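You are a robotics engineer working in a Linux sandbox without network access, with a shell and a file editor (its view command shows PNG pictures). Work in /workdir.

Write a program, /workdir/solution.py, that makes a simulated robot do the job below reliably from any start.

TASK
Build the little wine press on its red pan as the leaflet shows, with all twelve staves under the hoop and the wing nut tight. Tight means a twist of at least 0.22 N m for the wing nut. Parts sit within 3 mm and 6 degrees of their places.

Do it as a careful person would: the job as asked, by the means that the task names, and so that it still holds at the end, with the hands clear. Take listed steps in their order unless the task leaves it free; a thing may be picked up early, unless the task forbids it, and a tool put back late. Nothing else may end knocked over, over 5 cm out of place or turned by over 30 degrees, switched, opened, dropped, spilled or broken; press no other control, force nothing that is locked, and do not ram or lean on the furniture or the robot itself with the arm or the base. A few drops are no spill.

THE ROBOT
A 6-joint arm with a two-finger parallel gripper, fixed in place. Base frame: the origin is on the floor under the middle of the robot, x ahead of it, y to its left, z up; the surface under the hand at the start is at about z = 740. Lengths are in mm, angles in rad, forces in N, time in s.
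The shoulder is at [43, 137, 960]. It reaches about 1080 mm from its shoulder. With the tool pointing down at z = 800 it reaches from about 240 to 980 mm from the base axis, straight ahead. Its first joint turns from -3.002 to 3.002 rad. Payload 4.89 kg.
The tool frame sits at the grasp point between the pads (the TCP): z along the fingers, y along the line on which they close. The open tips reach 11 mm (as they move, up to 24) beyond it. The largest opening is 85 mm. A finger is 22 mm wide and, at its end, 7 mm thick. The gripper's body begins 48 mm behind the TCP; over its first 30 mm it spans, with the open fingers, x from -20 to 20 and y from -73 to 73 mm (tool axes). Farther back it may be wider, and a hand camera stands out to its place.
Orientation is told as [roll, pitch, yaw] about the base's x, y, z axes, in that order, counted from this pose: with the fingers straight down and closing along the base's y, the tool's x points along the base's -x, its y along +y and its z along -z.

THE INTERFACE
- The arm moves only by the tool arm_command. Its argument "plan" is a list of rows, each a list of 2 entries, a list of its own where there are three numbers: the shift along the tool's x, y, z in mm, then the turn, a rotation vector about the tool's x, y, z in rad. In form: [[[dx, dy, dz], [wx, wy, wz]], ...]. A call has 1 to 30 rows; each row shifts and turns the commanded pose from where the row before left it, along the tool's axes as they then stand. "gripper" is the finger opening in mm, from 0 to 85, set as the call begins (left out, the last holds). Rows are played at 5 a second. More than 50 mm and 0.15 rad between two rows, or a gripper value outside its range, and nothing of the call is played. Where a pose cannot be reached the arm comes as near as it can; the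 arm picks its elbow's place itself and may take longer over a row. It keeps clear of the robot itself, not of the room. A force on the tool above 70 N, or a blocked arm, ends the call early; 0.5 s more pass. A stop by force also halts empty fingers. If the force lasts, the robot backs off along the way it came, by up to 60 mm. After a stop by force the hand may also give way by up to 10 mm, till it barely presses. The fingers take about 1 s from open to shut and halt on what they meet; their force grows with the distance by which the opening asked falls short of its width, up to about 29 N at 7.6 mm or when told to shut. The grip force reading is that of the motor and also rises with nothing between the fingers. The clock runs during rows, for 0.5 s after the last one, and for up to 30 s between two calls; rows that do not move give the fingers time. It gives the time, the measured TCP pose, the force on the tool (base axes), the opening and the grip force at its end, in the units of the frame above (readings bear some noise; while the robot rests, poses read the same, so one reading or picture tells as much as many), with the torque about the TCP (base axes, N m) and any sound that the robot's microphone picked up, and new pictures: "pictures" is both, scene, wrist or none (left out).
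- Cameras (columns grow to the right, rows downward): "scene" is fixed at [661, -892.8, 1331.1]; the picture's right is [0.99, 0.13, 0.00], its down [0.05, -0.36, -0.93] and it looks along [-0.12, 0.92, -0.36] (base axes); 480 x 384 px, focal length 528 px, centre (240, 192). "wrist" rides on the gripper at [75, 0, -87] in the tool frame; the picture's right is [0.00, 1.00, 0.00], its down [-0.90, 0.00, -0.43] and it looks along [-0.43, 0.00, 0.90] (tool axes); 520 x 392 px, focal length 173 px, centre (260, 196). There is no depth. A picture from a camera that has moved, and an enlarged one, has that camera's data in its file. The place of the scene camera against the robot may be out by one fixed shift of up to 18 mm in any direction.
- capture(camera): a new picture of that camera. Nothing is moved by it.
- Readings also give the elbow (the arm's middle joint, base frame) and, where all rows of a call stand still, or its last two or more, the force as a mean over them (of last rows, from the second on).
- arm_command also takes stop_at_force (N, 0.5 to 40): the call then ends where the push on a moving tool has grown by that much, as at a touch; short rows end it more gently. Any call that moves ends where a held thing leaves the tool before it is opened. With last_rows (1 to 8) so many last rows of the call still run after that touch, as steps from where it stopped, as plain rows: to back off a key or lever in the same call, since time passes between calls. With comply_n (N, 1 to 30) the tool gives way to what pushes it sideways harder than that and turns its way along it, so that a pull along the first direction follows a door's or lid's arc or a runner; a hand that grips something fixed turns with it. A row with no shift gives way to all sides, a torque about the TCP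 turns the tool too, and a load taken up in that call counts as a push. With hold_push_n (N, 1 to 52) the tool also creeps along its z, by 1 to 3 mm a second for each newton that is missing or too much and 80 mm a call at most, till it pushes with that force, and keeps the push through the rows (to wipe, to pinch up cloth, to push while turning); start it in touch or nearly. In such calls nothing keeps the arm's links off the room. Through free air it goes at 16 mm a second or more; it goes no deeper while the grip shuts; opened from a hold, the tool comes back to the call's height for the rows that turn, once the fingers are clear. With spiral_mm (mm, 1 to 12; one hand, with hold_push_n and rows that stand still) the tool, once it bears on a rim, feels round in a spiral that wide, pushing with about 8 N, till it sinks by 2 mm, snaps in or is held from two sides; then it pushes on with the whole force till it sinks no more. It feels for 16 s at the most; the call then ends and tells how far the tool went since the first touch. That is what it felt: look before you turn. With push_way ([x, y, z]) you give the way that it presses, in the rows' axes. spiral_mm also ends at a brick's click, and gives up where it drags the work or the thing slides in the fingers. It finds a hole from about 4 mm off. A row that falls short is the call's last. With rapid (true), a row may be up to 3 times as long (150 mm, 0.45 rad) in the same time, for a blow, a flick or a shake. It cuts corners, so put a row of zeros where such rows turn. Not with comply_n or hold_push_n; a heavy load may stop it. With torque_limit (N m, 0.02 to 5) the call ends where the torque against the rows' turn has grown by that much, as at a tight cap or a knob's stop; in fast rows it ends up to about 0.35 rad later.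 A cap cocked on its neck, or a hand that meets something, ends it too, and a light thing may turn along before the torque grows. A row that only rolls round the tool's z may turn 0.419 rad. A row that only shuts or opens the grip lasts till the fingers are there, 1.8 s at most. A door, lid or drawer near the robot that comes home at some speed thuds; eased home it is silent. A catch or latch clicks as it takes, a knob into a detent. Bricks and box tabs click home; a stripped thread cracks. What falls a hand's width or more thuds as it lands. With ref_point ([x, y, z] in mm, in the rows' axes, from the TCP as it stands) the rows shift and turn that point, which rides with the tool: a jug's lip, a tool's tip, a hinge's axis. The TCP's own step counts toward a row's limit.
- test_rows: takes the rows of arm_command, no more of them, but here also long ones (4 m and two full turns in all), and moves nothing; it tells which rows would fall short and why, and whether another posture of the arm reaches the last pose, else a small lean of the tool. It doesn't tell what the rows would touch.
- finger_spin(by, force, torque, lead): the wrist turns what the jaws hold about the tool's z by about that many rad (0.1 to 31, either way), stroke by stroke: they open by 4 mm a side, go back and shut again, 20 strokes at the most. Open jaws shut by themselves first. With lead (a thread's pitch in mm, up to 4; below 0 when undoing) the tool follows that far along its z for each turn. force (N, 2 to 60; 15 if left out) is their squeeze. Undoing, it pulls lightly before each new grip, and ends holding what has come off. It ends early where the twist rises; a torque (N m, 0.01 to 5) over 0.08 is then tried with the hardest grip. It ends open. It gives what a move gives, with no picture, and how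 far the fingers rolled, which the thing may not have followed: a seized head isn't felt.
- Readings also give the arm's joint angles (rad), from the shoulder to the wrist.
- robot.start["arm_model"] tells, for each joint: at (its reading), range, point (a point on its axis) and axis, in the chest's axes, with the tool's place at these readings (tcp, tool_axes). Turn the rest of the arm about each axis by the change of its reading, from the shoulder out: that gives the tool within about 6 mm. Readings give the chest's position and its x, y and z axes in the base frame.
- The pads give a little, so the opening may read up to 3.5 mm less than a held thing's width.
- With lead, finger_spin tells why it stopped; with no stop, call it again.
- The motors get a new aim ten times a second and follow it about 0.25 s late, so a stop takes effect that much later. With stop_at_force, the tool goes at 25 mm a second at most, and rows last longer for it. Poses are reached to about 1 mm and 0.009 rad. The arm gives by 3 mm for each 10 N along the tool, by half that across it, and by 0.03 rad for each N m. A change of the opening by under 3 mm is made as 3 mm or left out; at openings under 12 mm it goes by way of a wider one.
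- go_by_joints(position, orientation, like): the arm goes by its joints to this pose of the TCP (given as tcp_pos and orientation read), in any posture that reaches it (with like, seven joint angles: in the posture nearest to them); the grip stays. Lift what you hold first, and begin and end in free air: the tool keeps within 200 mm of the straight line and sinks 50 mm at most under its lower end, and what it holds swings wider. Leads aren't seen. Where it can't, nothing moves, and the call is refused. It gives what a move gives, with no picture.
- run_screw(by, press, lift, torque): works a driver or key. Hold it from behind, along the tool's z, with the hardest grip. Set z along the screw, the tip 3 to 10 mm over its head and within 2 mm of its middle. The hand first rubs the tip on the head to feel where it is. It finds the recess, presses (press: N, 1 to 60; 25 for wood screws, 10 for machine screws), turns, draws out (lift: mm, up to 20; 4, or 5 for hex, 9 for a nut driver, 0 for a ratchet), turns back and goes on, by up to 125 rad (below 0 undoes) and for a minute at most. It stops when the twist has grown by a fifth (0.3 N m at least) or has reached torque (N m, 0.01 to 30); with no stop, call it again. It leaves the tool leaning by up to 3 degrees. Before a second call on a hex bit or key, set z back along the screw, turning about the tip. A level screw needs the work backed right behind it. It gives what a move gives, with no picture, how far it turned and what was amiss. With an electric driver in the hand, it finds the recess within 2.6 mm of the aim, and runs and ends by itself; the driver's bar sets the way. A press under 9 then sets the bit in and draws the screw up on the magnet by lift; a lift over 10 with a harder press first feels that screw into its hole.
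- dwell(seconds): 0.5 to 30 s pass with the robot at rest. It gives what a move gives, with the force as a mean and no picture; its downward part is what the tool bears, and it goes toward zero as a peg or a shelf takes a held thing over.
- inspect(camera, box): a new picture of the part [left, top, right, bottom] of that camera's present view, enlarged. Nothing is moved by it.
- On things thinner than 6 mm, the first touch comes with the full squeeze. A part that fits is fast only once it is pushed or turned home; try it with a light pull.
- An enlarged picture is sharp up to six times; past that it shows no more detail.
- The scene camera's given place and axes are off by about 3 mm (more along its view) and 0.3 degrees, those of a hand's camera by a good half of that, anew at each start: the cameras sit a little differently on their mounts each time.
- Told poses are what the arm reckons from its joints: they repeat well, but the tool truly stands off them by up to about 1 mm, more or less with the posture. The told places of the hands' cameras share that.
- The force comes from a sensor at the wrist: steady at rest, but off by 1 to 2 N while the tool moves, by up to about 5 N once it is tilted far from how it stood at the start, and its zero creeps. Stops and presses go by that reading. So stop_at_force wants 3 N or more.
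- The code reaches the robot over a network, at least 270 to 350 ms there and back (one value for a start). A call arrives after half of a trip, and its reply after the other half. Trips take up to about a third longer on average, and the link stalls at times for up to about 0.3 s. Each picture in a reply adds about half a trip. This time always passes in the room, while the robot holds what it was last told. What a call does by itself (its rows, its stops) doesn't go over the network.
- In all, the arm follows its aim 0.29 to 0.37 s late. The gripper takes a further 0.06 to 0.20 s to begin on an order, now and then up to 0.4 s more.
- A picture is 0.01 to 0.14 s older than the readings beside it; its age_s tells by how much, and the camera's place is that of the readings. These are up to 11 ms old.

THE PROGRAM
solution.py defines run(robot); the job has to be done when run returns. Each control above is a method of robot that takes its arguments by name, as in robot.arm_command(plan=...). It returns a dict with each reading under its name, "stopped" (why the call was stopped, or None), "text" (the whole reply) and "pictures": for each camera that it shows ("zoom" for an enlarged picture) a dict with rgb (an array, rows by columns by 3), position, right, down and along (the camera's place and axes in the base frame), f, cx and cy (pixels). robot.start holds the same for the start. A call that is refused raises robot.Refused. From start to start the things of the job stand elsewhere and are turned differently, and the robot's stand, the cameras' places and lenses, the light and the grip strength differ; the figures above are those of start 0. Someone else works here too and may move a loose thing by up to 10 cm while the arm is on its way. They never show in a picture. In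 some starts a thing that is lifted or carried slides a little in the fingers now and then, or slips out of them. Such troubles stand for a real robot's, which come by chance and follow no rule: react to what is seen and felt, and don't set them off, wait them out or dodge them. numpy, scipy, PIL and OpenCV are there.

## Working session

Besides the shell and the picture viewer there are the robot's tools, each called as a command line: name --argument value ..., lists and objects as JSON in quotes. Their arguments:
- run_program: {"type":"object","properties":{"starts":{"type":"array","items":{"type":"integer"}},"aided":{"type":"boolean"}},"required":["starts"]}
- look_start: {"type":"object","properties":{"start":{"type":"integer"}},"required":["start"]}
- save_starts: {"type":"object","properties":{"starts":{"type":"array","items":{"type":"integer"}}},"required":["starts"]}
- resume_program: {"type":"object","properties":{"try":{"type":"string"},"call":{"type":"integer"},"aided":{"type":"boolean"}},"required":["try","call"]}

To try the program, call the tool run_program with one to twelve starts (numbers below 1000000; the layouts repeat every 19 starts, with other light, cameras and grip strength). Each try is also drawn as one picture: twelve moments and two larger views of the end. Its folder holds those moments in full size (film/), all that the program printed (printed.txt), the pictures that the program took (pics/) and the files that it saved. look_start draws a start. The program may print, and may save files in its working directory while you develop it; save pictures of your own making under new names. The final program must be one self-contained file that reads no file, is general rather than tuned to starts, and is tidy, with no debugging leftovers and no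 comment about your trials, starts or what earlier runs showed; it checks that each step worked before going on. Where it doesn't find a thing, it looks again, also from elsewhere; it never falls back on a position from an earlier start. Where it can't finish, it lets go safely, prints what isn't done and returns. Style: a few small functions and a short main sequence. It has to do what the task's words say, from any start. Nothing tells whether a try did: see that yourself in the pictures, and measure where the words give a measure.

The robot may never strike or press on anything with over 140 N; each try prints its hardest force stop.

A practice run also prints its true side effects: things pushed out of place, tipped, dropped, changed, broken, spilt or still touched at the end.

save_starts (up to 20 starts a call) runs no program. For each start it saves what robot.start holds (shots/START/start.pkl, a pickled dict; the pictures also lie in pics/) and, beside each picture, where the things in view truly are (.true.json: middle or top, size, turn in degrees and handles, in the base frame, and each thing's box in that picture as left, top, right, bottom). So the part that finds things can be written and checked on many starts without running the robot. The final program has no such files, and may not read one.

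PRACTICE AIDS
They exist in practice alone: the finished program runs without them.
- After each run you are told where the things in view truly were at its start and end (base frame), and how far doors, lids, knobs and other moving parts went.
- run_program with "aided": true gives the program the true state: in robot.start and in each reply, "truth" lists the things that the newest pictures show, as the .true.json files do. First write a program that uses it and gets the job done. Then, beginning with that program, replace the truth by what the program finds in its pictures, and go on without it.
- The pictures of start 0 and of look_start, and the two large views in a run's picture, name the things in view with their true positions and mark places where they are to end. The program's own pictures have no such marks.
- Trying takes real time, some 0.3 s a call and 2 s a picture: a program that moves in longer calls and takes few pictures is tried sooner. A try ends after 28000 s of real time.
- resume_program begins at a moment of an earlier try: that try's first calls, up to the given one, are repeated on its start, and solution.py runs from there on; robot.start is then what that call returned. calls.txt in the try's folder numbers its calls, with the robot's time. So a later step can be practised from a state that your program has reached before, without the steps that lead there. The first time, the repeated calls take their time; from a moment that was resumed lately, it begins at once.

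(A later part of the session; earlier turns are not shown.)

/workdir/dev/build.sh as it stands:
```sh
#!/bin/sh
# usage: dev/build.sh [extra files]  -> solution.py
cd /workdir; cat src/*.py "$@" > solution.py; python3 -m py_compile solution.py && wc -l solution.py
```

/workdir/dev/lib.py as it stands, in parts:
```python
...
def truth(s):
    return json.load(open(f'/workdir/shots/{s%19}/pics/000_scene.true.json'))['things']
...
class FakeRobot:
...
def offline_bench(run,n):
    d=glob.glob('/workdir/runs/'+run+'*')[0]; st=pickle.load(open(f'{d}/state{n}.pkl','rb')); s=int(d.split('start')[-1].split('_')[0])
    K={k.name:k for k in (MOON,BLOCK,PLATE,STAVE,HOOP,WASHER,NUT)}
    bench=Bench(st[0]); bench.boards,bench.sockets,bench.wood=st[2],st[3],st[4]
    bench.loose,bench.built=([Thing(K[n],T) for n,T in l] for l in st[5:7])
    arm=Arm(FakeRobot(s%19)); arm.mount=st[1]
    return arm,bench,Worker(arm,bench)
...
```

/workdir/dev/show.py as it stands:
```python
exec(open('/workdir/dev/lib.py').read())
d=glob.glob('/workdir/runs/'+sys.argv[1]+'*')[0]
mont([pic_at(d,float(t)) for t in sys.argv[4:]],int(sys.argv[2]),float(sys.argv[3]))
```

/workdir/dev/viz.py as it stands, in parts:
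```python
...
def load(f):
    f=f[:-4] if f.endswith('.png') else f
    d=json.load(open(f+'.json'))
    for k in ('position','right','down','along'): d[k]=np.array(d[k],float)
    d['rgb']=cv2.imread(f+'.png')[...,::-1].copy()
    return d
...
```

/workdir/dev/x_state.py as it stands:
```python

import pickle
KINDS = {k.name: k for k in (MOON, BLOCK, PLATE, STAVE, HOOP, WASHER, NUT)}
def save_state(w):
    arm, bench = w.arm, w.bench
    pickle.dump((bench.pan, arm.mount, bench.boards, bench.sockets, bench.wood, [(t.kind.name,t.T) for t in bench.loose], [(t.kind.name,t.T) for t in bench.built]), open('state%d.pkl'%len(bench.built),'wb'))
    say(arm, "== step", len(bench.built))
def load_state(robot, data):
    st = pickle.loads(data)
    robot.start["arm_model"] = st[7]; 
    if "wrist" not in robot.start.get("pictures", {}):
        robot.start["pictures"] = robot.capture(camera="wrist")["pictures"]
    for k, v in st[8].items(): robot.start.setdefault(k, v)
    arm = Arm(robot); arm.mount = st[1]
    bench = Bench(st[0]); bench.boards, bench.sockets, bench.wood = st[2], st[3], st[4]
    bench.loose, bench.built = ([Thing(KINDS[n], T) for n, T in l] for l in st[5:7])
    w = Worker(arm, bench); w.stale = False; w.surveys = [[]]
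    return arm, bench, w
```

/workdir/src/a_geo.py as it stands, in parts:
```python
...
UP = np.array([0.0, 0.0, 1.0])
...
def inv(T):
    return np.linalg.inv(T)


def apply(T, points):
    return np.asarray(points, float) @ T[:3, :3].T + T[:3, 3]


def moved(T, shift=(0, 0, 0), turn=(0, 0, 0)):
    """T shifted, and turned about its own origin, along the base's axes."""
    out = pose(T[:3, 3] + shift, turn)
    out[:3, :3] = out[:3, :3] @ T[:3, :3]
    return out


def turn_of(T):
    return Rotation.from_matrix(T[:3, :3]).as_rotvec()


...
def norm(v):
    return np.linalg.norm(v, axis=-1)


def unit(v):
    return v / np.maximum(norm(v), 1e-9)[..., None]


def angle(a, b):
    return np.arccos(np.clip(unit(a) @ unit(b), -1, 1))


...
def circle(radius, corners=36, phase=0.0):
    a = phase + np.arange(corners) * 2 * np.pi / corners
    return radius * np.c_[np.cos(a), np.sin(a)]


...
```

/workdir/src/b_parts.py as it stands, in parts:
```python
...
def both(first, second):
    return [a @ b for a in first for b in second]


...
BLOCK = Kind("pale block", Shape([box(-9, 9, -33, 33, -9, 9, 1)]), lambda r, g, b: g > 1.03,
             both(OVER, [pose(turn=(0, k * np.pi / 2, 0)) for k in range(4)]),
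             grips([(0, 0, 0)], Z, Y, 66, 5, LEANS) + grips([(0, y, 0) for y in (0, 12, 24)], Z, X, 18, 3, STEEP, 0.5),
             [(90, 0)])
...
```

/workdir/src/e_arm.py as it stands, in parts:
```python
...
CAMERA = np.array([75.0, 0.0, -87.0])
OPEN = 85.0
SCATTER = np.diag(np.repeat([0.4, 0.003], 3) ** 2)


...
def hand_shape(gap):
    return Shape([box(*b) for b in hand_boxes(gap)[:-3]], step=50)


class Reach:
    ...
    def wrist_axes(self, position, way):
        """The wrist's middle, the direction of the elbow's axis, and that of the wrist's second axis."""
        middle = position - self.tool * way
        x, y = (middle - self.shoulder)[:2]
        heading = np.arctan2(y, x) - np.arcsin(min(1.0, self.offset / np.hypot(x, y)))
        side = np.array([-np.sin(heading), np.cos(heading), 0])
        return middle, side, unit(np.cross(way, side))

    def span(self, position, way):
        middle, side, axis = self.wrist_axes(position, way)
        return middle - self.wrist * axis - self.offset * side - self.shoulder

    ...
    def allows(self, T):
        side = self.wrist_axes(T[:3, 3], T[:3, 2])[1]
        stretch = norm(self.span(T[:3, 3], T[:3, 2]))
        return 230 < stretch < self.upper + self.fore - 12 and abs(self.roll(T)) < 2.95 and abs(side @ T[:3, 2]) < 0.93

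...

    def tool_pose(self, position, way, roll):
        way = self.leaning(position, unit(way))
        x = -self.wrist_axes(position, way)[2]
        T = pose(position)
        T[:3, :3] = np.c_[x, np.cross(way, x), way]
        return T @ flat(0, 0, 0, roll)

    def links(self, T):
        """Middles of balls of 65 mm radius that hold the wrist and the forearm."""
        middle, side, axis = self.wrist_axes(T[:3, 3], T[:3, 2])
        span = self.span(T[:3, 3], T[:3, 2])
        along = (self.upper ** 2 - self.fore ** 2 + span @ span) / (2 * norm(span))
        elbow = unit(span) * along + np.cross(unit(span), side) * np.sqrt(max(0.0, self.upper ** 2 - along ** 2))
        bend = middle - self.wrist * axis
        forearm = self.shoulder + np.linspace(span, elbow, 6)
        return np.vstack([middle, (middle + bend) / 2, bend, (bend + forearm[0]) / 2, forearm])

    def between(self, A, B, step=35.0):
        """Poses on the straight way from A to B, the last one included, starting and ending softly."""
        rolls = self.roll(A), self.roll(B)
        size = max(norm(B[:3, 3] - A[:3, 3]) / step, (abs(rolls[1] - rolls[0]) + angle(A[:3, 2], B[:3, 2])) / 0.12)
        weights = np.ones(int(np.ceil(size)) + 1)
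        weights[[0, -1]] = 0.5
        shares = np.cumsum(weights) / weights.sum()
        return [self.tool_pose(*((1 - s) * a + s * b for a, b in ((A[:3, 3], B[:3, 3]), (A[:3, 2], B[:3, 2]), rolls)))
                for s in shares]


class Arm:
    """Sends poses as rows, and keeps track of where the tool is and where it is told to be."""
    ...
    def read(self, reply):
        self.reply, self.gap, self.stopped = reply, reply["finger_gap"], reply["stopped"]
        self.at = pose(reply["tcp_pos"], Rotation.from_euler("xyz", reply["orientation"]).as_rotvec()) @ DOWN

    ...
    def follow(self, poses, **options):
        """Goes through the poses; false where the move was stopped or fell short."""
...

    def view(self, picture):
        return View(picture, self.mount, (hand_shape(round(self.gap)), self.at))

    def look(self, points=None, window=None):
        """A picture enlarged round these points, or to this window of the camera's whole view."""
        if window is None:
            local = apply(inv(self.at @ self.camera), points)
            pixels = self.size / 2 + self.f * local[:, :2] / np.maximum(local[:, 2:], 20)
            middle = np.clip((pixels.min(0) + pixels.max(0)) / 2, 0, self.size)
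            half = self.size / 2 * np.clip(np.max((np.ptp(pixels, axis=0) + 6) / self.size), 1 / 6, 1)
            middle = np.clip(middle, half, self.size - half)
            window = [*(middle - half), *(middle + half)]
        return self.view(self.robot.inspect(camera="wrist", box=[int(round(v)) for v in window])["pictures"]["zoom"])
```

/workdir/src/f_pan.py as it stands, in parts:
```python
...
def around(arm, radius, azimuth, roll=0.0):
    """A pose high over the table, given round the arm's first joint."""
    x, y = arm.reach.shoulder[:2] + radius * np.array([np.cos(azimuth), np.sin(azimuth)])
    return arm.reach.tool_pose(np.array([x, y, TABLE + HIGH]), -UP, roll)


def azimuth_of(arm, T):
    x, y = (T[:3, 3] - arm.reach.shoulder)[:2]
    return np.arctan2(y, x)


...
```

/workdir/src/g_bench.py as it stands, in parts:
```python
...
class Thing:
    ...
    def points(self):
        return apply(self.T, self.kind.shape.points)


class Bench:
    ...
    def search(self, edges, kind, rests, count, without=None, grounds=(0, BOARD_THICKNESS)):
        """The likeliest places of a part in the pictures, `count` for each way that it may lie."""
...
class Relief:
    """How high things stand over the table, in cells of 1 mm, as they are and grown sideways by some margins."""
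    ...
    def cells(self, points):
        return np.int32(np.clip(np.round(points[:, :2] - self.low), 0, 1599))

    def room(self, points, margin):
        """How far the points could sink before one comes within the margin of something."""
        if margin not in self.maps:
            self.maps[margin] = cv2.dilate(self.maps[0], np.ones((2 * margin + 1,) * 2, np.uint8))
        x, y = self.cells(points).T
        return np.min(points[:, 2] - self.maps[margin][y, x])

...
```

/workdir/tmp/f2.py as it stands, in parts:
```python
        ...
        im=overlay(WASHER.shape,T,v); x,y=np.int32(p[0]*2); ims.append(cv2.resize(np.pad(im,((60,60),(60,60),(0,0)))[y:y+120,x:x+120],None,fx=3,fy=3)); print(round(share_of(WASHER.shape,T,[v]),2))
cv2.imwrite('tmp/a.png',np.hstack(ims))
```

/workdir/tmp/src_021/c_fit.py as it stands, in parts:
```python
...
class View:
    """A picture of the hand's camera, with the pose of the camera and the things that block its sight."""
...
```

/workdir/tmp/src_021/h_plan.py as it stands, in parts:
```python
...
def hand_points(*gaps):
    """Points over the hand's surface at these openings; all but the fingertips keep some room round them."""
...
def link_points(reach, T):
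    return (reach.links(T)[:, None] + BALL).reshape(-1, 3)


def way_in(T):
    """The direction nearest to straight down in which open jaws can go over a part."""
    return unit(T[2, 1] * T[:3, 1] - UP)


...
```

run_program --starts '[42,41,0]'

```text
start 42: the program ran to its end; ended at 14 s after 42 calls; force stops 0; side effects: none; picture: runs/026_start42/film.png
truly, at the start (base frame, mm): press pan middle [279.0, -452.0, 810.0], turned 122.0 degrees; oak stave middle [640.0, -238.0, 792.0], turned -132.0 degrees; oak stave middle [597.0, -286.0, 792.0], turned -132.0 degrees; oak stave middle [553.0, -334.0, 792.0], turned -132.0 degrees; oak stave middle [510.0, -382.0, 792.0], turned -132.0 degrees; oak stave middle [592.0, -194.0, 792.0], turned -132.0 degrees; oak stave middle [549.0, -242.0, 792.0], turned -132.0 degrees; oak stave middle [505.0, -291.0, 792.0], turned -132.0 degrees; oak stave middle [461.0, -339.0, 792.0], turned -132.0 degrees; oak stave middle [544.0, -150.0, 792.0], turned -132.0 degrees; oak stave middle [500.0, -199.0, 792.0], turned -132.0 degrees; oak stave middle [457.0, -247.0, 792.0], turned -132.0 degrees; oak stave middle [413.0, -295.0, 792.0], turned -132.0 degrees; half-moon board middle [20.0, -543.0, 766.0], turned 149.0 degrees; pale block middle [609.0, -123.0, 755.0], turned 133.0 degrees; half-moon board middle [-105.0, -683.0, 766.0], turned -150.0 degrees
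truly, at the end (base frame, mm): press pan middle [279.0, -452.0, 810.0], turned 122.0 degrees; oak stave middle [640.0, -238.0, 792.0], turned -132.0 degrees; oak stave middle [597.0, -286.0, 792.0], turned -132.0 degrees; oak stave middle [553.0, -334.0, 792.0], turned -132.0 degrees; oak stave middle [510.0, -382.0, 792.0], turned -132.0 degrees; oak stave middle [592.0, -194.0, 792.0], turned -132.0 degrees; oak stave middle [549.0, -242.0, 792.0], turned -132.0 degrees; oak stave middle [505.0, -291.0, 792.0], turned -132.0 degrees; oak stave middle [461.0, -339.0, 792.0], turned -132.0 degrees; oak stave middle [544.0, -150.0, 792.0], turned -132.0 degrees; oak stave middle [500.0, -199.0, 792.0], turned -132.0 degrees; oak stave middle [457.0, -247.0, 792.0], turned -132.0 degrees; oak stave middle [413.0, -295.0, 792.0], turned -132.0 degrees; half-moon board middle [20.0, -543.0, 766.0], turned 149.0 degrees; pale block middle [609.0, -123.0, 755.0], turned 133.0 degrees; half-moon board middle [-105.0, -683.0, 766.0], turned -150.0 degrees
[ 60.  -0. 960.] 424.9527927286543 392.0563383255059 134.03099999999995 100.04979999999999 242.04468999999992
{'stopped': None, 'text': "would fall short: row 12, 13, 14, 15, 16, 17, 18, 19, 20, 21, 22, 23, 24, 25, 26, 27, 28, 29, 30 (row 12: the arm would meet the robot's body; short by 19.0 mm and 0.052 rad; no clear posture reaches the last pose from here)", 'would fall short': "row 12, 13, 14, 15, 16, 17, 18, 19, 20, 21, 22, 23, 24, 25, 26, 27, 28, 29, 30 (row 12: the arm would meet the robot's body; short by 19.0 mm and 0.052 rad; no clear posture reaches the last pose from here)"}
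-1 780 [(400, -1.6, -1.94, True), (500, -1.65, -1.92, True), (600, -1.75, -1.98, True), (700, -1.9, -2.09, True), (800, -2.5, -2.67, True), (900, -2.5, -2.65, True), (1000, -2.5, -2.65, True)]
-1 900 [(400, -1.55, -1.89, True), (500, -1.75, -2.02, True), (600, -1.7, -1.93, True), (700, -1.8, -1.99, True), (800, -2.0, -2.17, True), (900, -2.5, -2.65, True), (1000, -2.5, -2.65, True)]
-1 1100 [(400, -1.55, -1.89, True), (500, -1.75, -2.02, True), (600, -1.8, -2.03, True), (700, -1.75, -1.94, True), (800, -2.0, -2.17, True), (900, -2.5, -2.66, True), (1000, -2.5, -2.66, True)]
1 780 [(400, None), (500, 2.5, 2.23, True), (600, 2.45, 2.22, True), (700, 2.4, 2.21, True), (800, 2.35, 2.18, True), (900, 2.3, 2.15, True), (1000, 2.3, 2.15, True)]
1 900 [(400, 2.2, 1.86, True), (500, 2.45, 2.18, True), (600, 2.45, 2.22, True), (700, 2.4, 2.21, True), (800, 2.35, 2.18, True), (900, 2.35, 2.2, True), (1000, 2.3, 2.15, True)]
1 1100 [(400, 1.6, 1.26, True), (500, 2.25, 1.98, True), (600, 2.45, 2.22, True), (700, 2.4, 2.21, True), (800, 2.35, 2.18, True), (900, 2.35, 2.19, True), (1000, 2.35, 2.19, True)]

start 41: the program ran to its end; ended at 16 s after 42 calls; force stops 0; side effects: none; picture: runs/026_start41/film.png
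truly, at the start (base frame, mm): press pan middle [524.0, 483.0, 810.0], turned -133.0 degrees; oak stave middle [336.0, 866.0, 792.0], turned -45.0 degrees; oak stave middle [382.0, 820.0, 792.0], turned -45.0 degrees; oak stave middle [428.0, 774.0, 792.0], turned -45.0 degrees; oak stave middle [474.0, 728.0, 792.0], turned -45.0 degrees; oak stave middle [290.0, 820.0, 792.0], turned -45.0 degrees; oak stave middle [336.0, 774.0, 792.0], turned -45.0 degrees; oak stave middle [382.0, 728.0, 792.0], turned -45.0 degrees; oak stave middle [428.0, 682.0, 792.0], turned -45.0 degrees; oak stave middle [244.0, 774.0, 792.0], turned -45.0 degrees; oak stave middle [290.0, 728.0, 792.0], turned -45.0 degrees; oak stave middle [336.0, 682.0, 792.0], turned -45.0 degrees; oak stave middle [382.0, 636.0, 792.0], turned -45.0 degrees; half-moon board middle [592.0, 235.0, 766.0], turned 45.0 degrees; pale block middle [364.0, 904.0, 755.0], turned 24.0 degrees; half-moon board middle [703.0, 125.0, 766.0], turned -34.0 degrees
truly, at the end (base frame, mm): press pan middle [524.0, 483.0, 810.0], turned -133.0 degrees; oak stave middle [336.0, 866.0, 792.0], turned -45.0 degrees; oak stave middle [382.0, 820.0, 792.0], turned -45.0 degrees; oak stave middle [428.0, 774.0, 792.0], turned -45.0 degrees; oak stave middle [474.0, 728.0, 792.0], turned -45.0 degrees; oak stave middle [290.0, 820.0, 792.0], turned -45.0 degrees; oak stave middle [336.0, 774.0, 792.0], turned -45.0 degrees; oak stave middle [382.0, 728.0, 792.0], turned -45.0 degrees; oak stave middle [428.0, 682.0, 792.0], turned -45.0 degrees; oak stave middle [244.0, 774.0, 792.0], turned -45.0 degrees; oak stave middle [290.0, 728.0, 792.0], turned -45.0 degrees; oak stave middle [336.0, 682.0, 792.0], turned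 -45.0 degrees; oak stave middle [382.0, 636.0, 792.0], turned -45.0 degrees; half-moon board middle [592.0, 235.0, 766.0], turned 45.0 degrees; pale block middle [364.0, 904.0, 755.0], turned 24.0 degrees; half-moon board middle [703.0, 125.0, 766.0], turned -34.0 degrees
[ 60.  -0. 960.] 425.01947167665725 391.99699689360847 133.98567 100.05721 241.99452000000005
{'stopped': None, 'text': "would fall short: row 12, 13, 14, 15, 16, 17, 18, 19, 20, 21, 22, 23, 24, 25, 26, 27, 28, 29, 30 (row 12: the arm would meet the robot's body; short by 19.0 mm and 0.052 rad; no clear posture reaches the last pose from here)", 'would fall short': "row 12, 13, 14, 15, 16, 17, 18, 19, 20, 21, 22, 23, 24, 25, 26, 27, 28, 29, 30 (row 12: the arm would meet the robot's body; short by 19.0 mm and 0.052 rad; no clear posture reaches the last pose from here)"}
-1 780 [(400, -1.6, -1.94, True), (500, -1.65, -1.92, True), (600, -1.75, -1.98, True), (700, -1.9, -2.09, True), (800, -2.45, -2.62, True), (900, -2.5, -2.65, True), (1000, -2.5, -2.65, True)]
-1 900 [(400, -1.55, -1.89, True), (500, -1.75, -2.02, True), (600, -1.7, -1.93, True), (700, -1.8, -1.99, True), (800, -2.0, -2.17, True), (900, -2.5, -2.65, True), (1000, -2.5, -2.65, True)]
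-1 1100 [(400, -1.55, -1.89, True), (500, -1.75, -2.02, True), (600, -1.75, -1.98, True), (700, -1.75, -1.94, True), (800, -2.0, -2.17, True), (900, -2.5, -2.66, True), (1000, -2.5, -2.66, True)]
1 780 [(400, None), (500, 2.5, 2.23, True), (600, 2.45, 2.22, True), (700, 2.4, 2.21, True), (800, 2.35, 2.18, True), (900, 2.3, 2.15, True), (1000, 2.3, 2.15, True)]
1 900 [(400, 2.2, 1.86, True), (500, 2.45, 2.18, True), (600, 2.45, 2.22, True), (700, 2.4, 2.21, True), (800, 2.35, 2.18, True), (900, 2.35, 2.2, True), (1000, 2.3, 2.15, True)]
1 1100 [(400, 1.6, 1.26, True), (500, 2.25, 1.98, True), (600, 2.45, 2.22, True), (700, 2.4, 2.21, True), (800, 2.35, 2.18, True), (900, 2.35, 2.19, True), (1000, 2.35, 2.19, True)]

start 0: the program ran to its end; ended at 15 s after 42 calls; force stops 0; side effects: none; picture: runs/026_start0/film.png
truly, at the start (base frame, mm): press pan middle [513.0, 454.0, 810.0], turned 129.0 degrees; oak stave middle [276.0, 797.0, 792.0], turned -49.0 degrees; oak stave middle [319.0, 748.0, 792.0], turned -49.0 degrees; oak stave middle [362.0, 699.0, 792.0], turned -49.0 degrees; oak stave middle [404.0, 650.0, 792.0], turned -49.0 degrees; oak stave middle [227.0, 754.0, 792.0], turned -49.0 degrees; oak stave middle [270.0, 705.0, 792.0], turned -49.0 degrees; oak stave middle [313.0, 656.0, 792.0], turned -49.0 degrees; oak stave middle [356.0, 607.0, 792.0], turned -49.0 degrees; oak stave middle [178.0, 711.0, 792.0], turned -49.0 degrees; oak stave middle [221.0, 662.0, 792.0], turned -49.0 degrees; oak stave middle [264.0, 613.0, 792.0], turned -49.0 degrees; oak stave middle [307.0, 564.0, 792.0], turned -49.0 degrees; half-moon board middle [545.0, 165.0, 766.0], turned -41.0 degrees; pale block middle [202.0, 599.0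, 759.0], turned -171.0 degrees; half-moon board middle [679.0, 32.0, 766.0], turned 125.0 degrees
truly, at the end (base frame, mm): press pan middle [513.0, 454.0, 810.0], turned 129.0 degrees; oak stave middle [276.0, 797.0, 792.0], turned -49.0 degrees; oak stave middle [319.0, 748.0, 792.0], turned -49.0 degrees; oak stave middle [362.0, 699.0, 792.0], turned -49.0 degrees; oak stave middle [404.0, 650.0, 792.0], turned -49.0 degrees; oak stave middle [227.0, 754.0, 792.0], turned -49.0 degrees; oak stave middle [270.0, 705.0, 792.0], turned -49.0 degrees; oak stave middle [313.0, 656.0, 792.0], turned -49.0 degrees; oak stave middle [356.0, 607.0, 792.0], turned -49.0 degrees; oak stave middle [178.0, 711.0, 792.0], turned -49.0 degrees; oak stave middle [221.0, 662.0, 792.0], turned -49.0 degrees; oak stave middle [264.0, 613.0, 792.0], turned -49.0 degrees; oak stave middle [307.0, 564.0, 792.0], turned -49.0 degrees; half-moon board middle [545.0, 165.0, 766.0], turned -41.0 degrees; pale block middle [202.0, 599.0, 759.0], turned -171.0 degrees; half-moon board middle [679.0, 32.0, 766.0], turned 125.0 degrees
[ 60.   0. 960.] 424.9645032007854 391.97460392025454 134.00796 99.97324999999995 242.0181500000001
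{'stopped': None, 'text': "would fall short: row 12, 13, 14, 15, 16, 17, 18, 19, 20, 21, 22, 23, 24, 25, 26, 27, 28, 29, 30 (row 12: the arm would meet the robot's body; short by 19.0 mm and 0.052 rad; no clear posture reaches the last pose from here)", 'would fall short': "row 12, 13, 14, 15, 16, 17, 18, 19, 20, 21, 22, 23, 24, 25, 26, 27, 28, 29, 30 (row 12: the arm would meet the robot's body; short by 19.0 mm and 0.052 rad; no clear posture reaches the last pose from here)"}
-1 780 [(400, -1.6, -1.94, True), (500, -1.65, -1.92, True), (600, -1.75, -1.98, True), (700, -1.9, -2.09, True), (800, -2.5, -2.67, True), (900, -2.5, -2.65, True), (1000, -2.5, -2.65, True)]
-1 900 [(400, -1.55, -1.89, True), (500, -1.75, -2.02, True), (600, -1.7, -1.93, True), (700, -1.8, -1.99, True), (800, -2.0, -2.17, True), (900, -2.5, -2.65, True), (1000, -2.5, -2.65, True)]
-1 1100 [(400, -1.55, -1.89, True), (500, -1.75, -2.02, True), (600, -1.8, -2.03, True), (700, -1.75, -1.94, True), (800, -2.0, -2.17, True), (900, -2.5, -2.66, True), (1000, -2.5, -2.66, True)]
1 780 [(400, None), (500, 2.5, 2.23, True), (600, 2.45, 2.22, True), (700, 2.4, 2.21, True), (800, 2.35, 2.18, True), (900, 2.3, 2.15, True), (1000, 2.3, 2.15, True)]
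1 900 [(400, 2.2, 1.86, True), (500, 2.45, 2.18, True), (600, 2.45, 2.22, True), (700, 2.4, 2.21, True), (800, 2.35, 2.18, True), (900, 2.35, 2.2, True), (1000, 2.3, 2.15, True)]
1 1100 [(400, 1.6, 1.26, True), (500, 2.25, 1.98, True), (600, 2.45, 2.22, True), (700, 2.4, 2.21, True), (800, 2.35, 2.18, True), (900, 2.35, 2.19, True), (1000, 2.35, 2.19, True)]
```

```bash
cd /workdir; cat > tmp/t2.py <<'E'
exec(open('/workdir/dev/lib.py').read())
for s in range(19):
    T=truth(s); az=lambda t:(round(float(np.arctan2(t['centre'][1],t['centre'][0]-60)),2),int(np.hypot(t['centre'][1],t['centre'][0]-60)))
    st=FakeRobot(s).start
    p=np.array(st['tcp_pos'])
    print(s,'hand',round(float(np.arctan2(p[1],p[0]-60)),2),'pan',az(T[0]),'moons',[az(t) for t in T if 'moon' in t['name']],'max',max(az(t) for t in T))
E
python3 tmp/t2.py
```

```text
0 hand 0.41 pan (0.79, 641) moons [(0.33, 512), (0.05, 619)] max (1.41, 720)
1 hand -1.16 pan (-1.03, 632) moons [(-1.44, 684), (-1.56, 780)] max (-0.32, 595)
2 hand 0.1 pan (-0.26, 585) moons [(-0.74, 554), (-0.92, 659)] max (0.45, 618)
3 hand 1.19 pan (0.81, 669) moons [(0.42, 581), (0.19, 655)] max (1.34, 795)
4 hand -0.71 pan (-1.12, 502) moons [(-1.64, 544), (-1.81, 702)] max (-0.22, 562)
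5 hand 1.06 pan (0.66, 607) moons [(0.24, 608), (-0.05, 695)] max (1.42, 589)
6 hand -0.85 pan (-0.31, 594) moons [(-0.75, 626), (-0.97, 723)] max (0.48, 613)
7 hand 0.69 pan (0.79, 649) moons [(0.28, 631), (0.12, 666)] max (1.35, 784)
8 hand 0.63 pan (0.82, 626) moons [(0.32, 539), (0.16, 614)] max (1.48, 658)
9 hand 0.82 pan (-0.03, 535) moons [(-0.63, 501), (-0.81, 626)] max (0.78, 620)
10 hand -0.32 pan (-0.26, 660) moons [(-0.64, 711), (-0.77, 770)] max (0.33, 697)
11 hand -0.79 pan (-0.87, 635) moons [(-1.32, 652), (-1.55, 672)] max (-0.26, 687)
12 hand 0.46 pan (-0.39, 590) moons [(-0.78, 409), (-1.31, 417)] max (0.11, 805)
13 hand -0.39 pan (-0.49, 637) moons [(-1.08, 465), (-1.27, 476)] max (0.17, 720)
14 hand 1.01 pan (0.57, 615) moons [(0.14, 608), (-0.05, 751)] max (1.2, 688)
15 hand -0.57 pan (-0.12, 609) moons [(-0.55, 620), (-0.7, 703)] max (0.46, 735)
16 hand 1.6 pan (0.82, 663) moons [(0.37, 595), (0.2, 647)] max (1.46, 724)
17 hand 0.38 pan (0.93, 555) moons [(0.38, 464), (0.09, 495)] max (1.52, 789)
18 hand -1.63 pan (-1.06, 585) moons [(-1.49, 622), (-1.7, 706)] max (-0.31, 565)
```

```bash
cd /workdir; cat > dev/x_b.py <<'E'

import re
def run(robot):
    arm = Arm(robot); R = arm.reach; rng = np.random.default_rng(1)
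    data = []
    for call in range(260):
        side = call % 4 == 3
        lo, hi = np.array([[0.6, 330, 760, -0.6, -0.6], [1.9, 650, 1200, 0.6, 0.6]] if side else [[-2.25, 330, 760, -0.6, -0.6], [-1.2, 900, 1200, 0.6, 0.6]])
        s = rng.uniform(lo, hi); s0 = np.r_[azimuth_of(arm, arm.at), 550, 1100, 0, 0]
        ss = [s0 + (s - s0) * k for k in (0.25, 0.5, 0.75, 1)]
        while len(ss) < 24:
            ss.append(np.clip(ss[-1] + rng.normal(size=5) * [0.07, 40, 40, 0.1, 0.1], lo, hi))
        poses = [R.tool_pose(np.r_[R.shoulder[:2] + r * np.array([np.cos(a), np.sin(a)]), z], np.array([u, v, -1]), 0) for a, r, z, u, v in ss]
        steps = [inv(a) @ b for a, b in zip([arm.aim] + poses, poses)]
        try:
            t = robot.test_rows(plan=[[s[:3, 3].tolist(), turn_of(s).tolist()] for s in steps])
        except robot.Refused as e:
            continue
        data.append((poses, t["text"]))
    pickle.dump(data, open("probe.pkl", "wb"))
    print(len(data))
E
dev/build.sh dev/x_state.py dev/x_b.py
```

```text
1337 solution.py
```

run_program --starts '[2]'

```text
start 2: the program ran to its end; ended at 75 s after 260 calls; force stops 0; side effects: none; picture: runs/027_start2/film.png
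truly, at the start (base frame, mm): press pan middle [627.0, -148.0, 810.0], turned 96.0 degrees; oak stave middle [746.0, 268.0, 792.0], turned -92.0 degrees; oak stave middle [744.0, 203.0, 792.0], turned -92.0 degrees; oak stave middle [742.0, 138.0, 792.0], turned -92.0 degrees; oak stave middle [740.0, 73.0, 792.0], turned -92.0 degrees; oak stave middle [681.0, 270.0, 792.0], turned -92.0 degrees; oak stave middle [679.0, 205.0, 792.0], turned -92.0 degrees; oak stave middle [677.0, 140.0, 792.0], turned -92.0 degrees; oak stave middle [675.0, 75.0, 792.0], turned -92.0 degrees; oak stave middle [616.0, 272.0, 792.0], turned -92.0 degrees; oak stave middle [614.0, 207.0, 792.0], turned -92.0 degrees; oak stave middle [612.0, 142.0, 792.0], turned -92.0 degrees; oak stave middle [610.0, 77.0, 792.0], turned -92.0 degrees; half-moon board middle [468.0, -375.0, 766.0], turned 152.0 degrees; pale block middle [558.0, 142.0, 759.0], turned -6.0 degrees; half-moon board middle [458.0, -526.0, 765.0], turned -109.0 degrees
truly, at the end (base frame, mm): press pan middle [627.0, -148.0, 810.0], turned 96.0 degrees; oak stave middle [746.0, 268.0, 792.0], turned -92.0 degrees; oak stave middle [744.0, 203.0, 792.0], turned -92.0 degrees; oak stave middle [742.0, 138.0, 792.0], turned -92.0 degrees; oak stave middle [740.0, 73.0, 792.0], turned -92.0 degrees; oak stave middle [681.0, 270.0, 792.0], turned -92.0 degrees; oak stave middle [679.0, 205.0, 792.0], turned -92.0 degrees; oak stave middle [677.0, 140.0, 792.0], turned -92.0 degrees; oak stave middle [675.0, 75.0, 792.0], turned -92.0 degrees; oak stave middle [616.0, 272.0, 792.0], turned -92.0 degrees; oak stave middle [614.0, 207.0, 792.0], turned -92.0 degrees; oak stave middle [612.0, 142.0, 792.0], turned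 -92.0 degrees; oak stave middle [610.0, 77.0, 792.0], turned -92.0 degrees; half-moon board middle [468.0, -375.0, 766.0], turned 152.0 degrees; pale block middle [558.0, 142.0, 759.0], turned -6.0 degrees; half-moon board middle [458.0, -526.0, 765.0], turned -109.0 degrees
260
```

```bash
cd /workdir; cat > tmp/t3.py <<'E'
exec(open('/workdir/dev/lib.py').read())
import re,collections
from scipy.optimize import minimize
data=pickle.load(open('runs/027_start2/probe.pkl','rb')); R=Arm(FakeRobot(2)).reach
def joints(T):
    middle, side, axis = R.wrist_axes(T[:3, 3], T[:3, 2]); span=R.span(T[:3,3],T[:3,2])
    along = (R.upper ** 2 - R.fore ** 2 + span @ span) / (2 * norm(span))
    elbow = unit(span) * along + np.cross(unit(span), side) * np.sqrt(max(0.0, R.upper ** 2 - along ** 2))
    return R.shoulder+elbow,R.shoulder+span,side
X=[];why=collections.Counter()
for poses,t in data:
    m=re.search(r'short: row ([\d, ]+)',t); bad=[int(x) for x in m.group(1).replace(',',' ').split()] if m else []
    if m: why[re.search(r'\(row \d+: ([^;]*)',t).group(1)]+=1
    # use only rows whose predecessor was fine
    for k,T in enumerate(poses):
        if k>=1 and (k not in bad): X.append((*joints(T),k+1 in bad))
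print(why,len(X),sum(x[3] for x in X))
E_=np.array([x[0] for x in X]);W=np.array([x[1] for x in X]);S=np.array([x[2] for x in X]);y=np.array([x[3] for x in X])
pickle.dump((E_,W,S,y),open('tmp/probe_xy.pkl','wb'))
def seg(P,A,B):
    d=B-A;t=np.clip(np.sum((P-A)*d,-1)/np.sum(d*d,-1),0,1);return norm(A+t[:,None]*d-P)
def f(p): return seg(p[:3],E_,W)-p[3]
best=None
for z in (1350,1450,1550):
    r=minimize(lambda p:np.logaddexp(0,np.where(y,1,-1)*f(p)/5).sum(),[-50,-200,z,100],method='Nelder-Mead')
    print(r.x.round(),r.fun,((f(r.x)<0)!=y).sum())
import matplotlib; matplotlib.use('Agg'); import matplotlib.pyplot as plt
fig,a=plt.subplots(1,3,figsize=(16,6))
a[0].scatter(E_[~y,0],E_[~y,1],s=3,c='g');a[0].scatter(E_[y,0],E_[y,1],s=6,c='r');a[0].set_aspect(1)
a[1].scatter(E_[~y,1],E_[~y,2],s=3,c='g');a[1].scatter(E_[y,1],E_[y,2],s=6,c='r')
q=np.arctan2(-S[:,0],S[:,1]); rad=np.sum((E_-R.shoulder)[:,:2]*np.c_[np.cos(q),np.sin(q)],1)
a[2].scatter(q[~y],rad[~y],s=3,c='g');a[2].scatter(q[y],rad[y],s=6,c='r')
plt.savefig('tmp/a.png',dpi=80)
E
python3 tmp/t3.py
```

```text
Counter({"the arm would meet the robot's body": 166, 'joint 3 at its end (1 is at the shoulder)': 2}) 3900 226
[-107. -133. 1272.  125.] 704.8900202866691 127
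[-107. -133. 1272.  125.] 704.8900202866358 127
[-107. -133. 1272.  125.] 704.8900202865246 127Traceback (most recent call last):
  File "/workdir/tmp/t3.py", line 27, in <module>
    import matplotlib; matplotlib.use('Agg'); import matplotlib.pyplot as plt
    ^^^^^^^^^^^^^^^^^
ModuleNotFoundError: No module named 'matplotlib'
```

```bash
cd /workdir; cat > tmp/t4.py <<'E'
import pickle,numpy as np,cv2
E_,W,S,y=pickle.load(open('tmp/probe_xy.pkl','rb'))
q=np.arctan2(-S[:,0],S[:,1]); rad=np.sum((E_-[60,0,960])[:,:2]*np.c_[np.cos(q),np.sin(q)],1)
def sc(u,v,ur,vr):
    im=np.full((600,600,3),255,np.uint8)
    for m,c,r in ((~y,(0,160,0),1),(y,(0,0,255),2)):
        for a,b in zip(u[m],v[m]): cv2.circle(im,(int((a-ur[0])/(ur[1]-ur[0])*600),600-int((b-vr[0])/(vr[1]-vr[0])*600)),r,c,-1)
    cv2.putText(im,str((ur,vr)),(5,15),0,.5,(0,0,0));cv2.rectangle(im,(0,0),(599,599),(0,0,0));return im
cv2.imwrite('tmp/a.png',np.hstack([sc(E_[:,0],E_[:,1],(-300,300),(-400,200)),sc(q,rad,(-2.7,-1.2),(-300,450)),sc(q,rad,(0,2.2),(-300,450))]))
E
python3 tmp/t4.py
```

```text
(no output)
```

View /workdir/tmp/a.png

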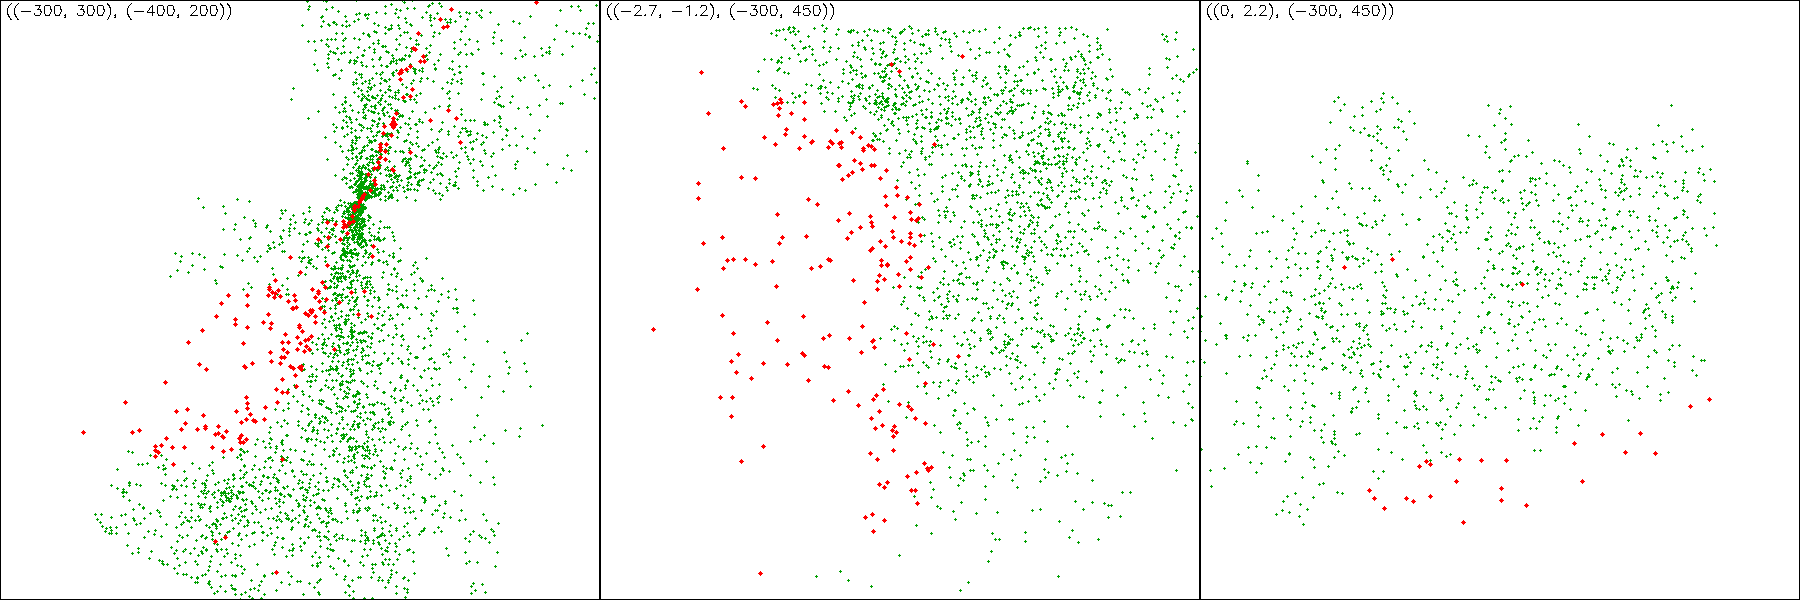

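```bash
cd /workdir; cat > tmp/t4.py <<'E'
import pickle,numpy as np
from scipy.optimize import minimize
E_,W,S,y=pickle.load(open('tmp/probe_xy.pkl','rb'))
def seg(P,A,B):
    d=B-A;t=np.clip(np.sum((P-A)*d,-1)/np.sum(d*d,-1),0,1);return np.linalg.norm(A+t[:,None]*d-P,axis=1)
def f(p): return np.minimum(seg(p[:2],E_[:,:2],W[:,:2]),seg(p[:2],E_[:,:2],(E_+p[3]*S)[:,:2]))-p[2]
keep=np.ones(len(y),bool)
for it in range(2):
    r=minimize(lambda p:(np.where(y,8,1)*np.minimum(np.logaddexp(0,np.where(y,1,-1)*f(p)/4),8)).sum(),[-100,-150,100,138],method='Nelder-Mead')
    d=f(r.x);print(r.x.round(),'missed',np.sort(d[y&(d>0)]).round(),'false',(~y&(d<0)).sum(),np.percentile(d[~y&(d<0)],[0,10,50]).round())
E
python3 tmp/t4.py
cat > tmp/t1.py <<'E'
exec(open('/workdir/dev/lib.py').read())
arm,bench,w=offline_bench('023_start41',3)
b=[t for t in bench.loose if t.kind is BLOCK][0]
print(b.middle.round(1),b.T.round(2),b.points[:,2].min())
rel=Relief(bench,b)
out=[]
for g in BLOCK.grips:
  for S in both([b.T],BLOCK.twins):
    T=S@g.tool; t=np.degrees(angle(T[:3,2],-UP))
    if t<60 and arm.reach.allows(T) and arm.reach.allows(moved(T,45*UP)):
        hp=hand_points(g.width,g.width+10); pts=apply(T,hp)
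        x,y=rel.cells(pts).T; rel.room(pts,1); d=pts[:,2]-rel.maps[1][y,x]; k=np.argmin(d)
        out.append((d[k].round(1),round(g.cost,2),g.width,round(t),hp[k].round().tolist(),rel.room(link_points(arm.reach,T),12).round(),rel.room(pts-25*way_in(T),1).round()))
for o in sorted(out,key=lambda o:-o[0])[:12]: print(o)
print(len(out))
E
python3 tmp/t1.py;  python3 dev/show.py 023_start41 2 1.0 424 464
```

```text
[-103. -162.  105.  129.] missed [  1.   1.   1.   3.   3.   4.  26.  36.  71.  74. 118. 202. 239. 252.] false 102 [-24. -17.  -6.]
[-103. -162.  105.  129.] missed [  1.   1.   1.   3.   3.   4.  26.  36.  71.  74. 118. 202. 239. 252.] false 102 [-24. -17.  -6.]
[363.5 904.1 761.2] [[ 8.6000e-01 -4.6000e-01  2.1000e-01  3.6348e+02]
 [ 4.2000e-01  8.8000e-01  2.0000e-01  9.0406e+02]
 [-2.8000e-01 -9.0000e-02  9.6000e-01  7.6119e+02]
 [ 0.0000e+00  0.0000e+00  0.0000e+00  1.0000e+00]] 747.4589353919963
(np.float64(-20.2), np.float64(1.3), 18, 38, [5.0, -49.0, -17.0], np.float64(64.0), np.float64(8.0))
(np.float64(-27.3), np.float64(1.26), 18, 31, [23.0, 30.0, -27.0], np.float64(97.0), np.float64(3.0))
(np.float64(-27.3), np.float64(1.26), 18, 31, [-23.0, -30.0, -27.0], np.float64(97.0), np.float64(7.0))
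(np.float64(-28.1), np.float64(1.2), 18, 38, [-5.0, -44.0, -17.0], np.float64(70.0), np.float64(21.0))
(np.float64(-28.1), np.float64(1.2), 18, 38, [-5.0, -44.0, -17.0], np.float64(70.0), np.float64(21.0))
(np.float64(-31.0), np.float64(1.34), 18, 45, [-5.0, -44.0, -17.0], np.float64(33.0), np.float64(-5.0))
(np.float64(-31.0), np.float64(1.34), 18, 45, [-5.0, -44.0, -17.0], np.float64(33.0), np.float64(-5.0))
(np.float64(-32.2), np.float64(1.4), 18, 38, [-23.0, -30.0, -27.0], np.float64(66.0), np.float64(-7.0))
(np.float64(-34.6), np.float64(1.44), 18, 45, [-67.0, -5.0, -84.0], np.float64(35.0), np.float64(-8.0))
(np.float64(-37.8), np.float64(1.4), 18, 38, [93.0, 10.0, -76.0], np.float64(66.0), np.float64(-8.0))
(np.float64(-40.0), np.float64(1.3), 18, 38, [-23.0, -40.0, -17.0], np.float64(64.0), np.float64(-13.0))
(np.float64(-40.0), np.float64(1.3), 18, 38, [23.0, 40.0, -17.0], np.float64(64.0), np.float64(-13.0))
48
```

View /workdir/tmp/a.png

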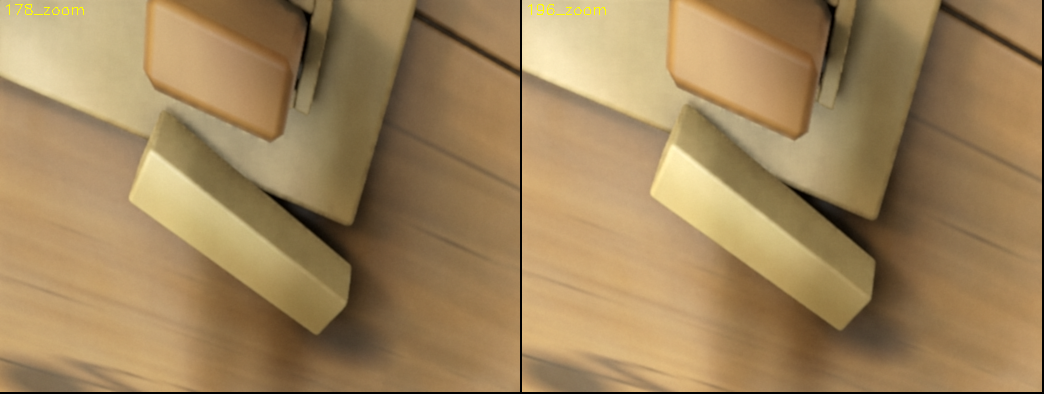

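```bash
cd /workdir; cp -r src tmp/src_023
python3 - <<'E'
import re
p='/workdir/src/e_arm.py'; s=open(p).read()
s=s.replace('''OPEN = 85.0
''','''OPEN = 85.0
MAST, MAST_ROOM = np.array([-103.0, -162.0]), 113.0
''')
a=s.index('    def span(self'); b=s.index('    def tool_pose')
s=s[:a]+'''    def bends(self, position, way):
        """The two ends of the forearm, the direction of the elbow's axis, and how far the arm is stretched."""
        middle, side, axis = self.wrist_axes(position, way)
        span = middle - self.wrist * axis - self.offset * side - self.shoulder
        along = (self.upper ** 2 - self.fore ** 2 + span @ span) / (2 * norm(span))
        elbow = unit(span) * along + np.cross(unit(span), side) * np.sqrt(max(0.0, self.upper ** 2 - along ** 2))
        return self.shoulder + elbow, self.shoulder + span, side, norm(span)

    def lack(self, position, way):
        """By how much the arm would be overstretched, or too near to the mast on its stand."""
        elbow, end, side, stretch = self.bends(position, way)
        limbs = np.vstack([np.linspace(elbow, end, 12), np.linspace(elbow, elbow + self.offset * side, 5)])
        return max(stretch + 10 - self.upper - self.fore, MAST_ROOM - norm(limbs[:, :2] - MAST).min())

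    def roll(self, T):
        axis = self.wrist_axes(T[:3, 3], T[:3, 2])[2]
        return np.arctan2(axis @ T[:3, 1], -axis @ T[:3, 0])

    def allows(self, T):
        _, _, side, stretch = self.bends(T[:3, 3], T[:3, 2])
        return stretch > 230 and abs(self.roll(T)) < 2.95 and abs(side @ T[:3, 2]) < 0.93 and self.lack(T[:3, 3], T[:3, 2]) < 0

    def leaning(self, position, way):
        """The tool's direction, leaned as far as it takes to reach the position."""
        for _ in range(80):
            lack = self.lack(position, way)
            if lack < 0:
                break
            slope = np.array([self.lack(position, unit(way + 0.003 * axis)) - lack for axis in np.eye(3)])
            way = unit(way - 0.01 * unit(slope))
        return way

'''+s[b:]
a=s.index('        span = self.span(T[:3, 3], T[:3, 2])\n        along'); b=s.index('    def between')
s=s[:a]+'''        elbow, end = self.bends(T[:3, 3], T[:3, 2])[:2]
        bend = middle - self.wrist * axis
        return np.vstack([middle, (middle + bend) / 2, bend, (bend + end) / 2, np.linspace(end, elbow, 6)])

'''+s[b:]
a=s.index('    def view(self, picture)')
s=s[:a]+'''    def view(self, picture):
        return View(picture, self.mount, (hand_shape(round(self.gap)), self.at))

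    def enlarged(self, corner, size):
        window = np.r_[np.round(corner), np.round(corner) + np.round(size)]
        return self.robot.inspect(camera="wrist", box=[int(v) for v in window])["pictures"]["zoom"]

    def window(self, points):
        """The corner and size of the part of the camera's view that holds these points."""
        local = apply(inv(self.at @ self.camera), points)
        pixels = self.size / 2 + self.f * local[:, :2] / np.maximum(local[:, 2:], 20)
        size = self.size * np.clip(np.max((np.ptp(pixels, axis=0) + 6) / self.size), 1 / 6, 1)
        return np.clip((pixels.min(0) + pixels.max(0) - size) / 2, 0, self.size - size - 0.01), size

    def look(self, points):
        """A picture enlarged round these points."""
        return self.view(self.enlarged(*self.window(points)))

    def scan(self, corner, size):
        """A part of the camera's view, put together from four enlarged pictures to make it sharper."""
        half = np.array(size) // 2
        tiles = [[self.enlarged(np.floor(corner) + half * (i, j), half) for i in (0, 1)] for j in (0, 1)]
        whole = np.vstack([np.hstack([tile["rgb"] for tile in row]) for row in tiles])
        halved = {key: tiles[0][0][key] / 2 for key in ("f", "cx", "cy")}
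        return self.view({**tiles[0][0], **halved, "rgb": cv2.resize(whole, None, fx=0.5, fy=0.5, interpolation=cv2.INTER_AREA)})
'''
open(p,'w').write(s)
E
cat > dev/x_b.py <<'E'

def run(robot):
    arm = Arm(robot)
    arm.follow(arm.reach.between(arm.aim, around(arm, 700, 0.5)))
    for c, s in (((110, 0), (150, 113)), ((260, 0), (150, 113)), ((110, 113), (150, 113)), ((100.3, 50), (91, 68)), ((191, 50), (91, 68))):
        p = arm.enlarged(np.array(c), np.array(s)); print(p["rgb"].shape, p["f"], p["cx"], p["cy"])
    print(arm.f)
    a = arm.view(arm.enlarged(np.array((110, 0)), np.array((300, 226)))); b = arm.scan(np.array((110, 0)), (300, 226))
    print(a.f, a.centre, b.f, b.centre)
    cv2.imwrite("cmp.png", np.hstack([a.image, b.image])[..., ::-1])
E
dev/build.sh dev/x_state.py dev/x_b.py
```

```text
1346 solution.py
```

run_program --starts '[41]'

```text
start 41: the program ran to its end; ended at 9 s after 11 calls; force stops 0; side effects: none; picture: runs/028_start41/film.png
truly, at the start (base frame, mm): press pan middle [524.0, 483.0, 810.0], turned -133.0 degrees; oak stave middle [336.0, 866.0, 792.0], turned -45.0 degrees; oak stave middle [382.0, 820.0, 792.0], turned -45.0 degrees; oak stave middle [428.0, 774.0, 792.0], turned -45.0 degrees; oak stave middle [474.0, 728.0, 792.0], turned -45.0 degrees; oak stave middle [290.0, 820.0, 792.0], turned -45.0 degrees; oak stave middle [336.0, 774.0, 792.0], turned -45.0 degrees; oak stave middle [382.0, 728.0, 792.0], turned -45.0 degrees; oak stave middle [428.0, 682.0, 792.0], turned -45.0 degrees; oak stave middle [244.0, 774.0, 792.0], turned -45.0 degrees; oak stave middle [290.0, 728.0, 792.0], turned -45.0 degrees; oak stave middle [336.0, 682.0, 792.0], turned -45.0 degrees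; oak stave middle [382.0, 636.0, 792.0], turned -45.0 degrees; half-moon board middle [592.0, 235.0, 766.0], turned 45.0 degrees; pale block middle [364.0, 904.0, 755.0], turned 24.0 degrees; half-moon board middle [703.0, 125.0, 766.0], turned -34.0 degrees
truly, at the end (base frame, mm): press pan middle [524.0, 483.0, 810.0], turned -133.0 degrees; oak stave middle [336.0, 866.0, 792.0], turned -45.0 degrees; oak stave middle [382.0, 820.0, 792.0], turned -45.0 degrees; oak stave middle [428.0, 774.0, 792.0], turned -45.0 degrees; oak stave middle [474.0, 728.0, 792.0], turned -45.0 degrees; oak stave middle [290.0, 820.0, 792.0], turned -45.0 degrees; oak stave middle [336.0, 774.0, 792.0], turned -45.0 degrees; oak stave middle [382.0, 728.0, 792.0], turned -45.0 degrees; oak stave middle [428.0, 682.0, 792.0], turned -45.0 degrees; oak stave middle [244.0, 774.0, 792.0], turned -45.0 degrees; oak stave middle [290.0, 728.0, 792.0], turned -45.0 degrees; oak stave middle [336.0, 682.0, 792.0], turned -45.0 degrees; oak stave middle [382.0, 636.0, 792.0], turned -45.0 degrees; half-moon board middle [592.0, 235.0, 766.0], turned 45.0 degrees; half-moon board middle [703.0, 125.0, 766.0], turned -34.0 degrees; pale block middle [208.0, 819.0, 749.0], turned 134.0 degrees
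(392, 520, 3) 598.7 520.0 679.5
(392, 520, 3) 598.7 0.0 679.5
(392, 520, 3) 598.7 520.0 287.9
(392, 520, 3) 986.9 914.3 836.0
(392, 520, 3) 986.9 394.3 836.0
172.7
299.4 [259.5 339.2] 299.35 [259.5  339.25]
[ WARN:0@10.258] global loadsave.cpp:1063 imwrite_ Unsupported depth image for selected encoder is fallbacked to CV_8U.
```

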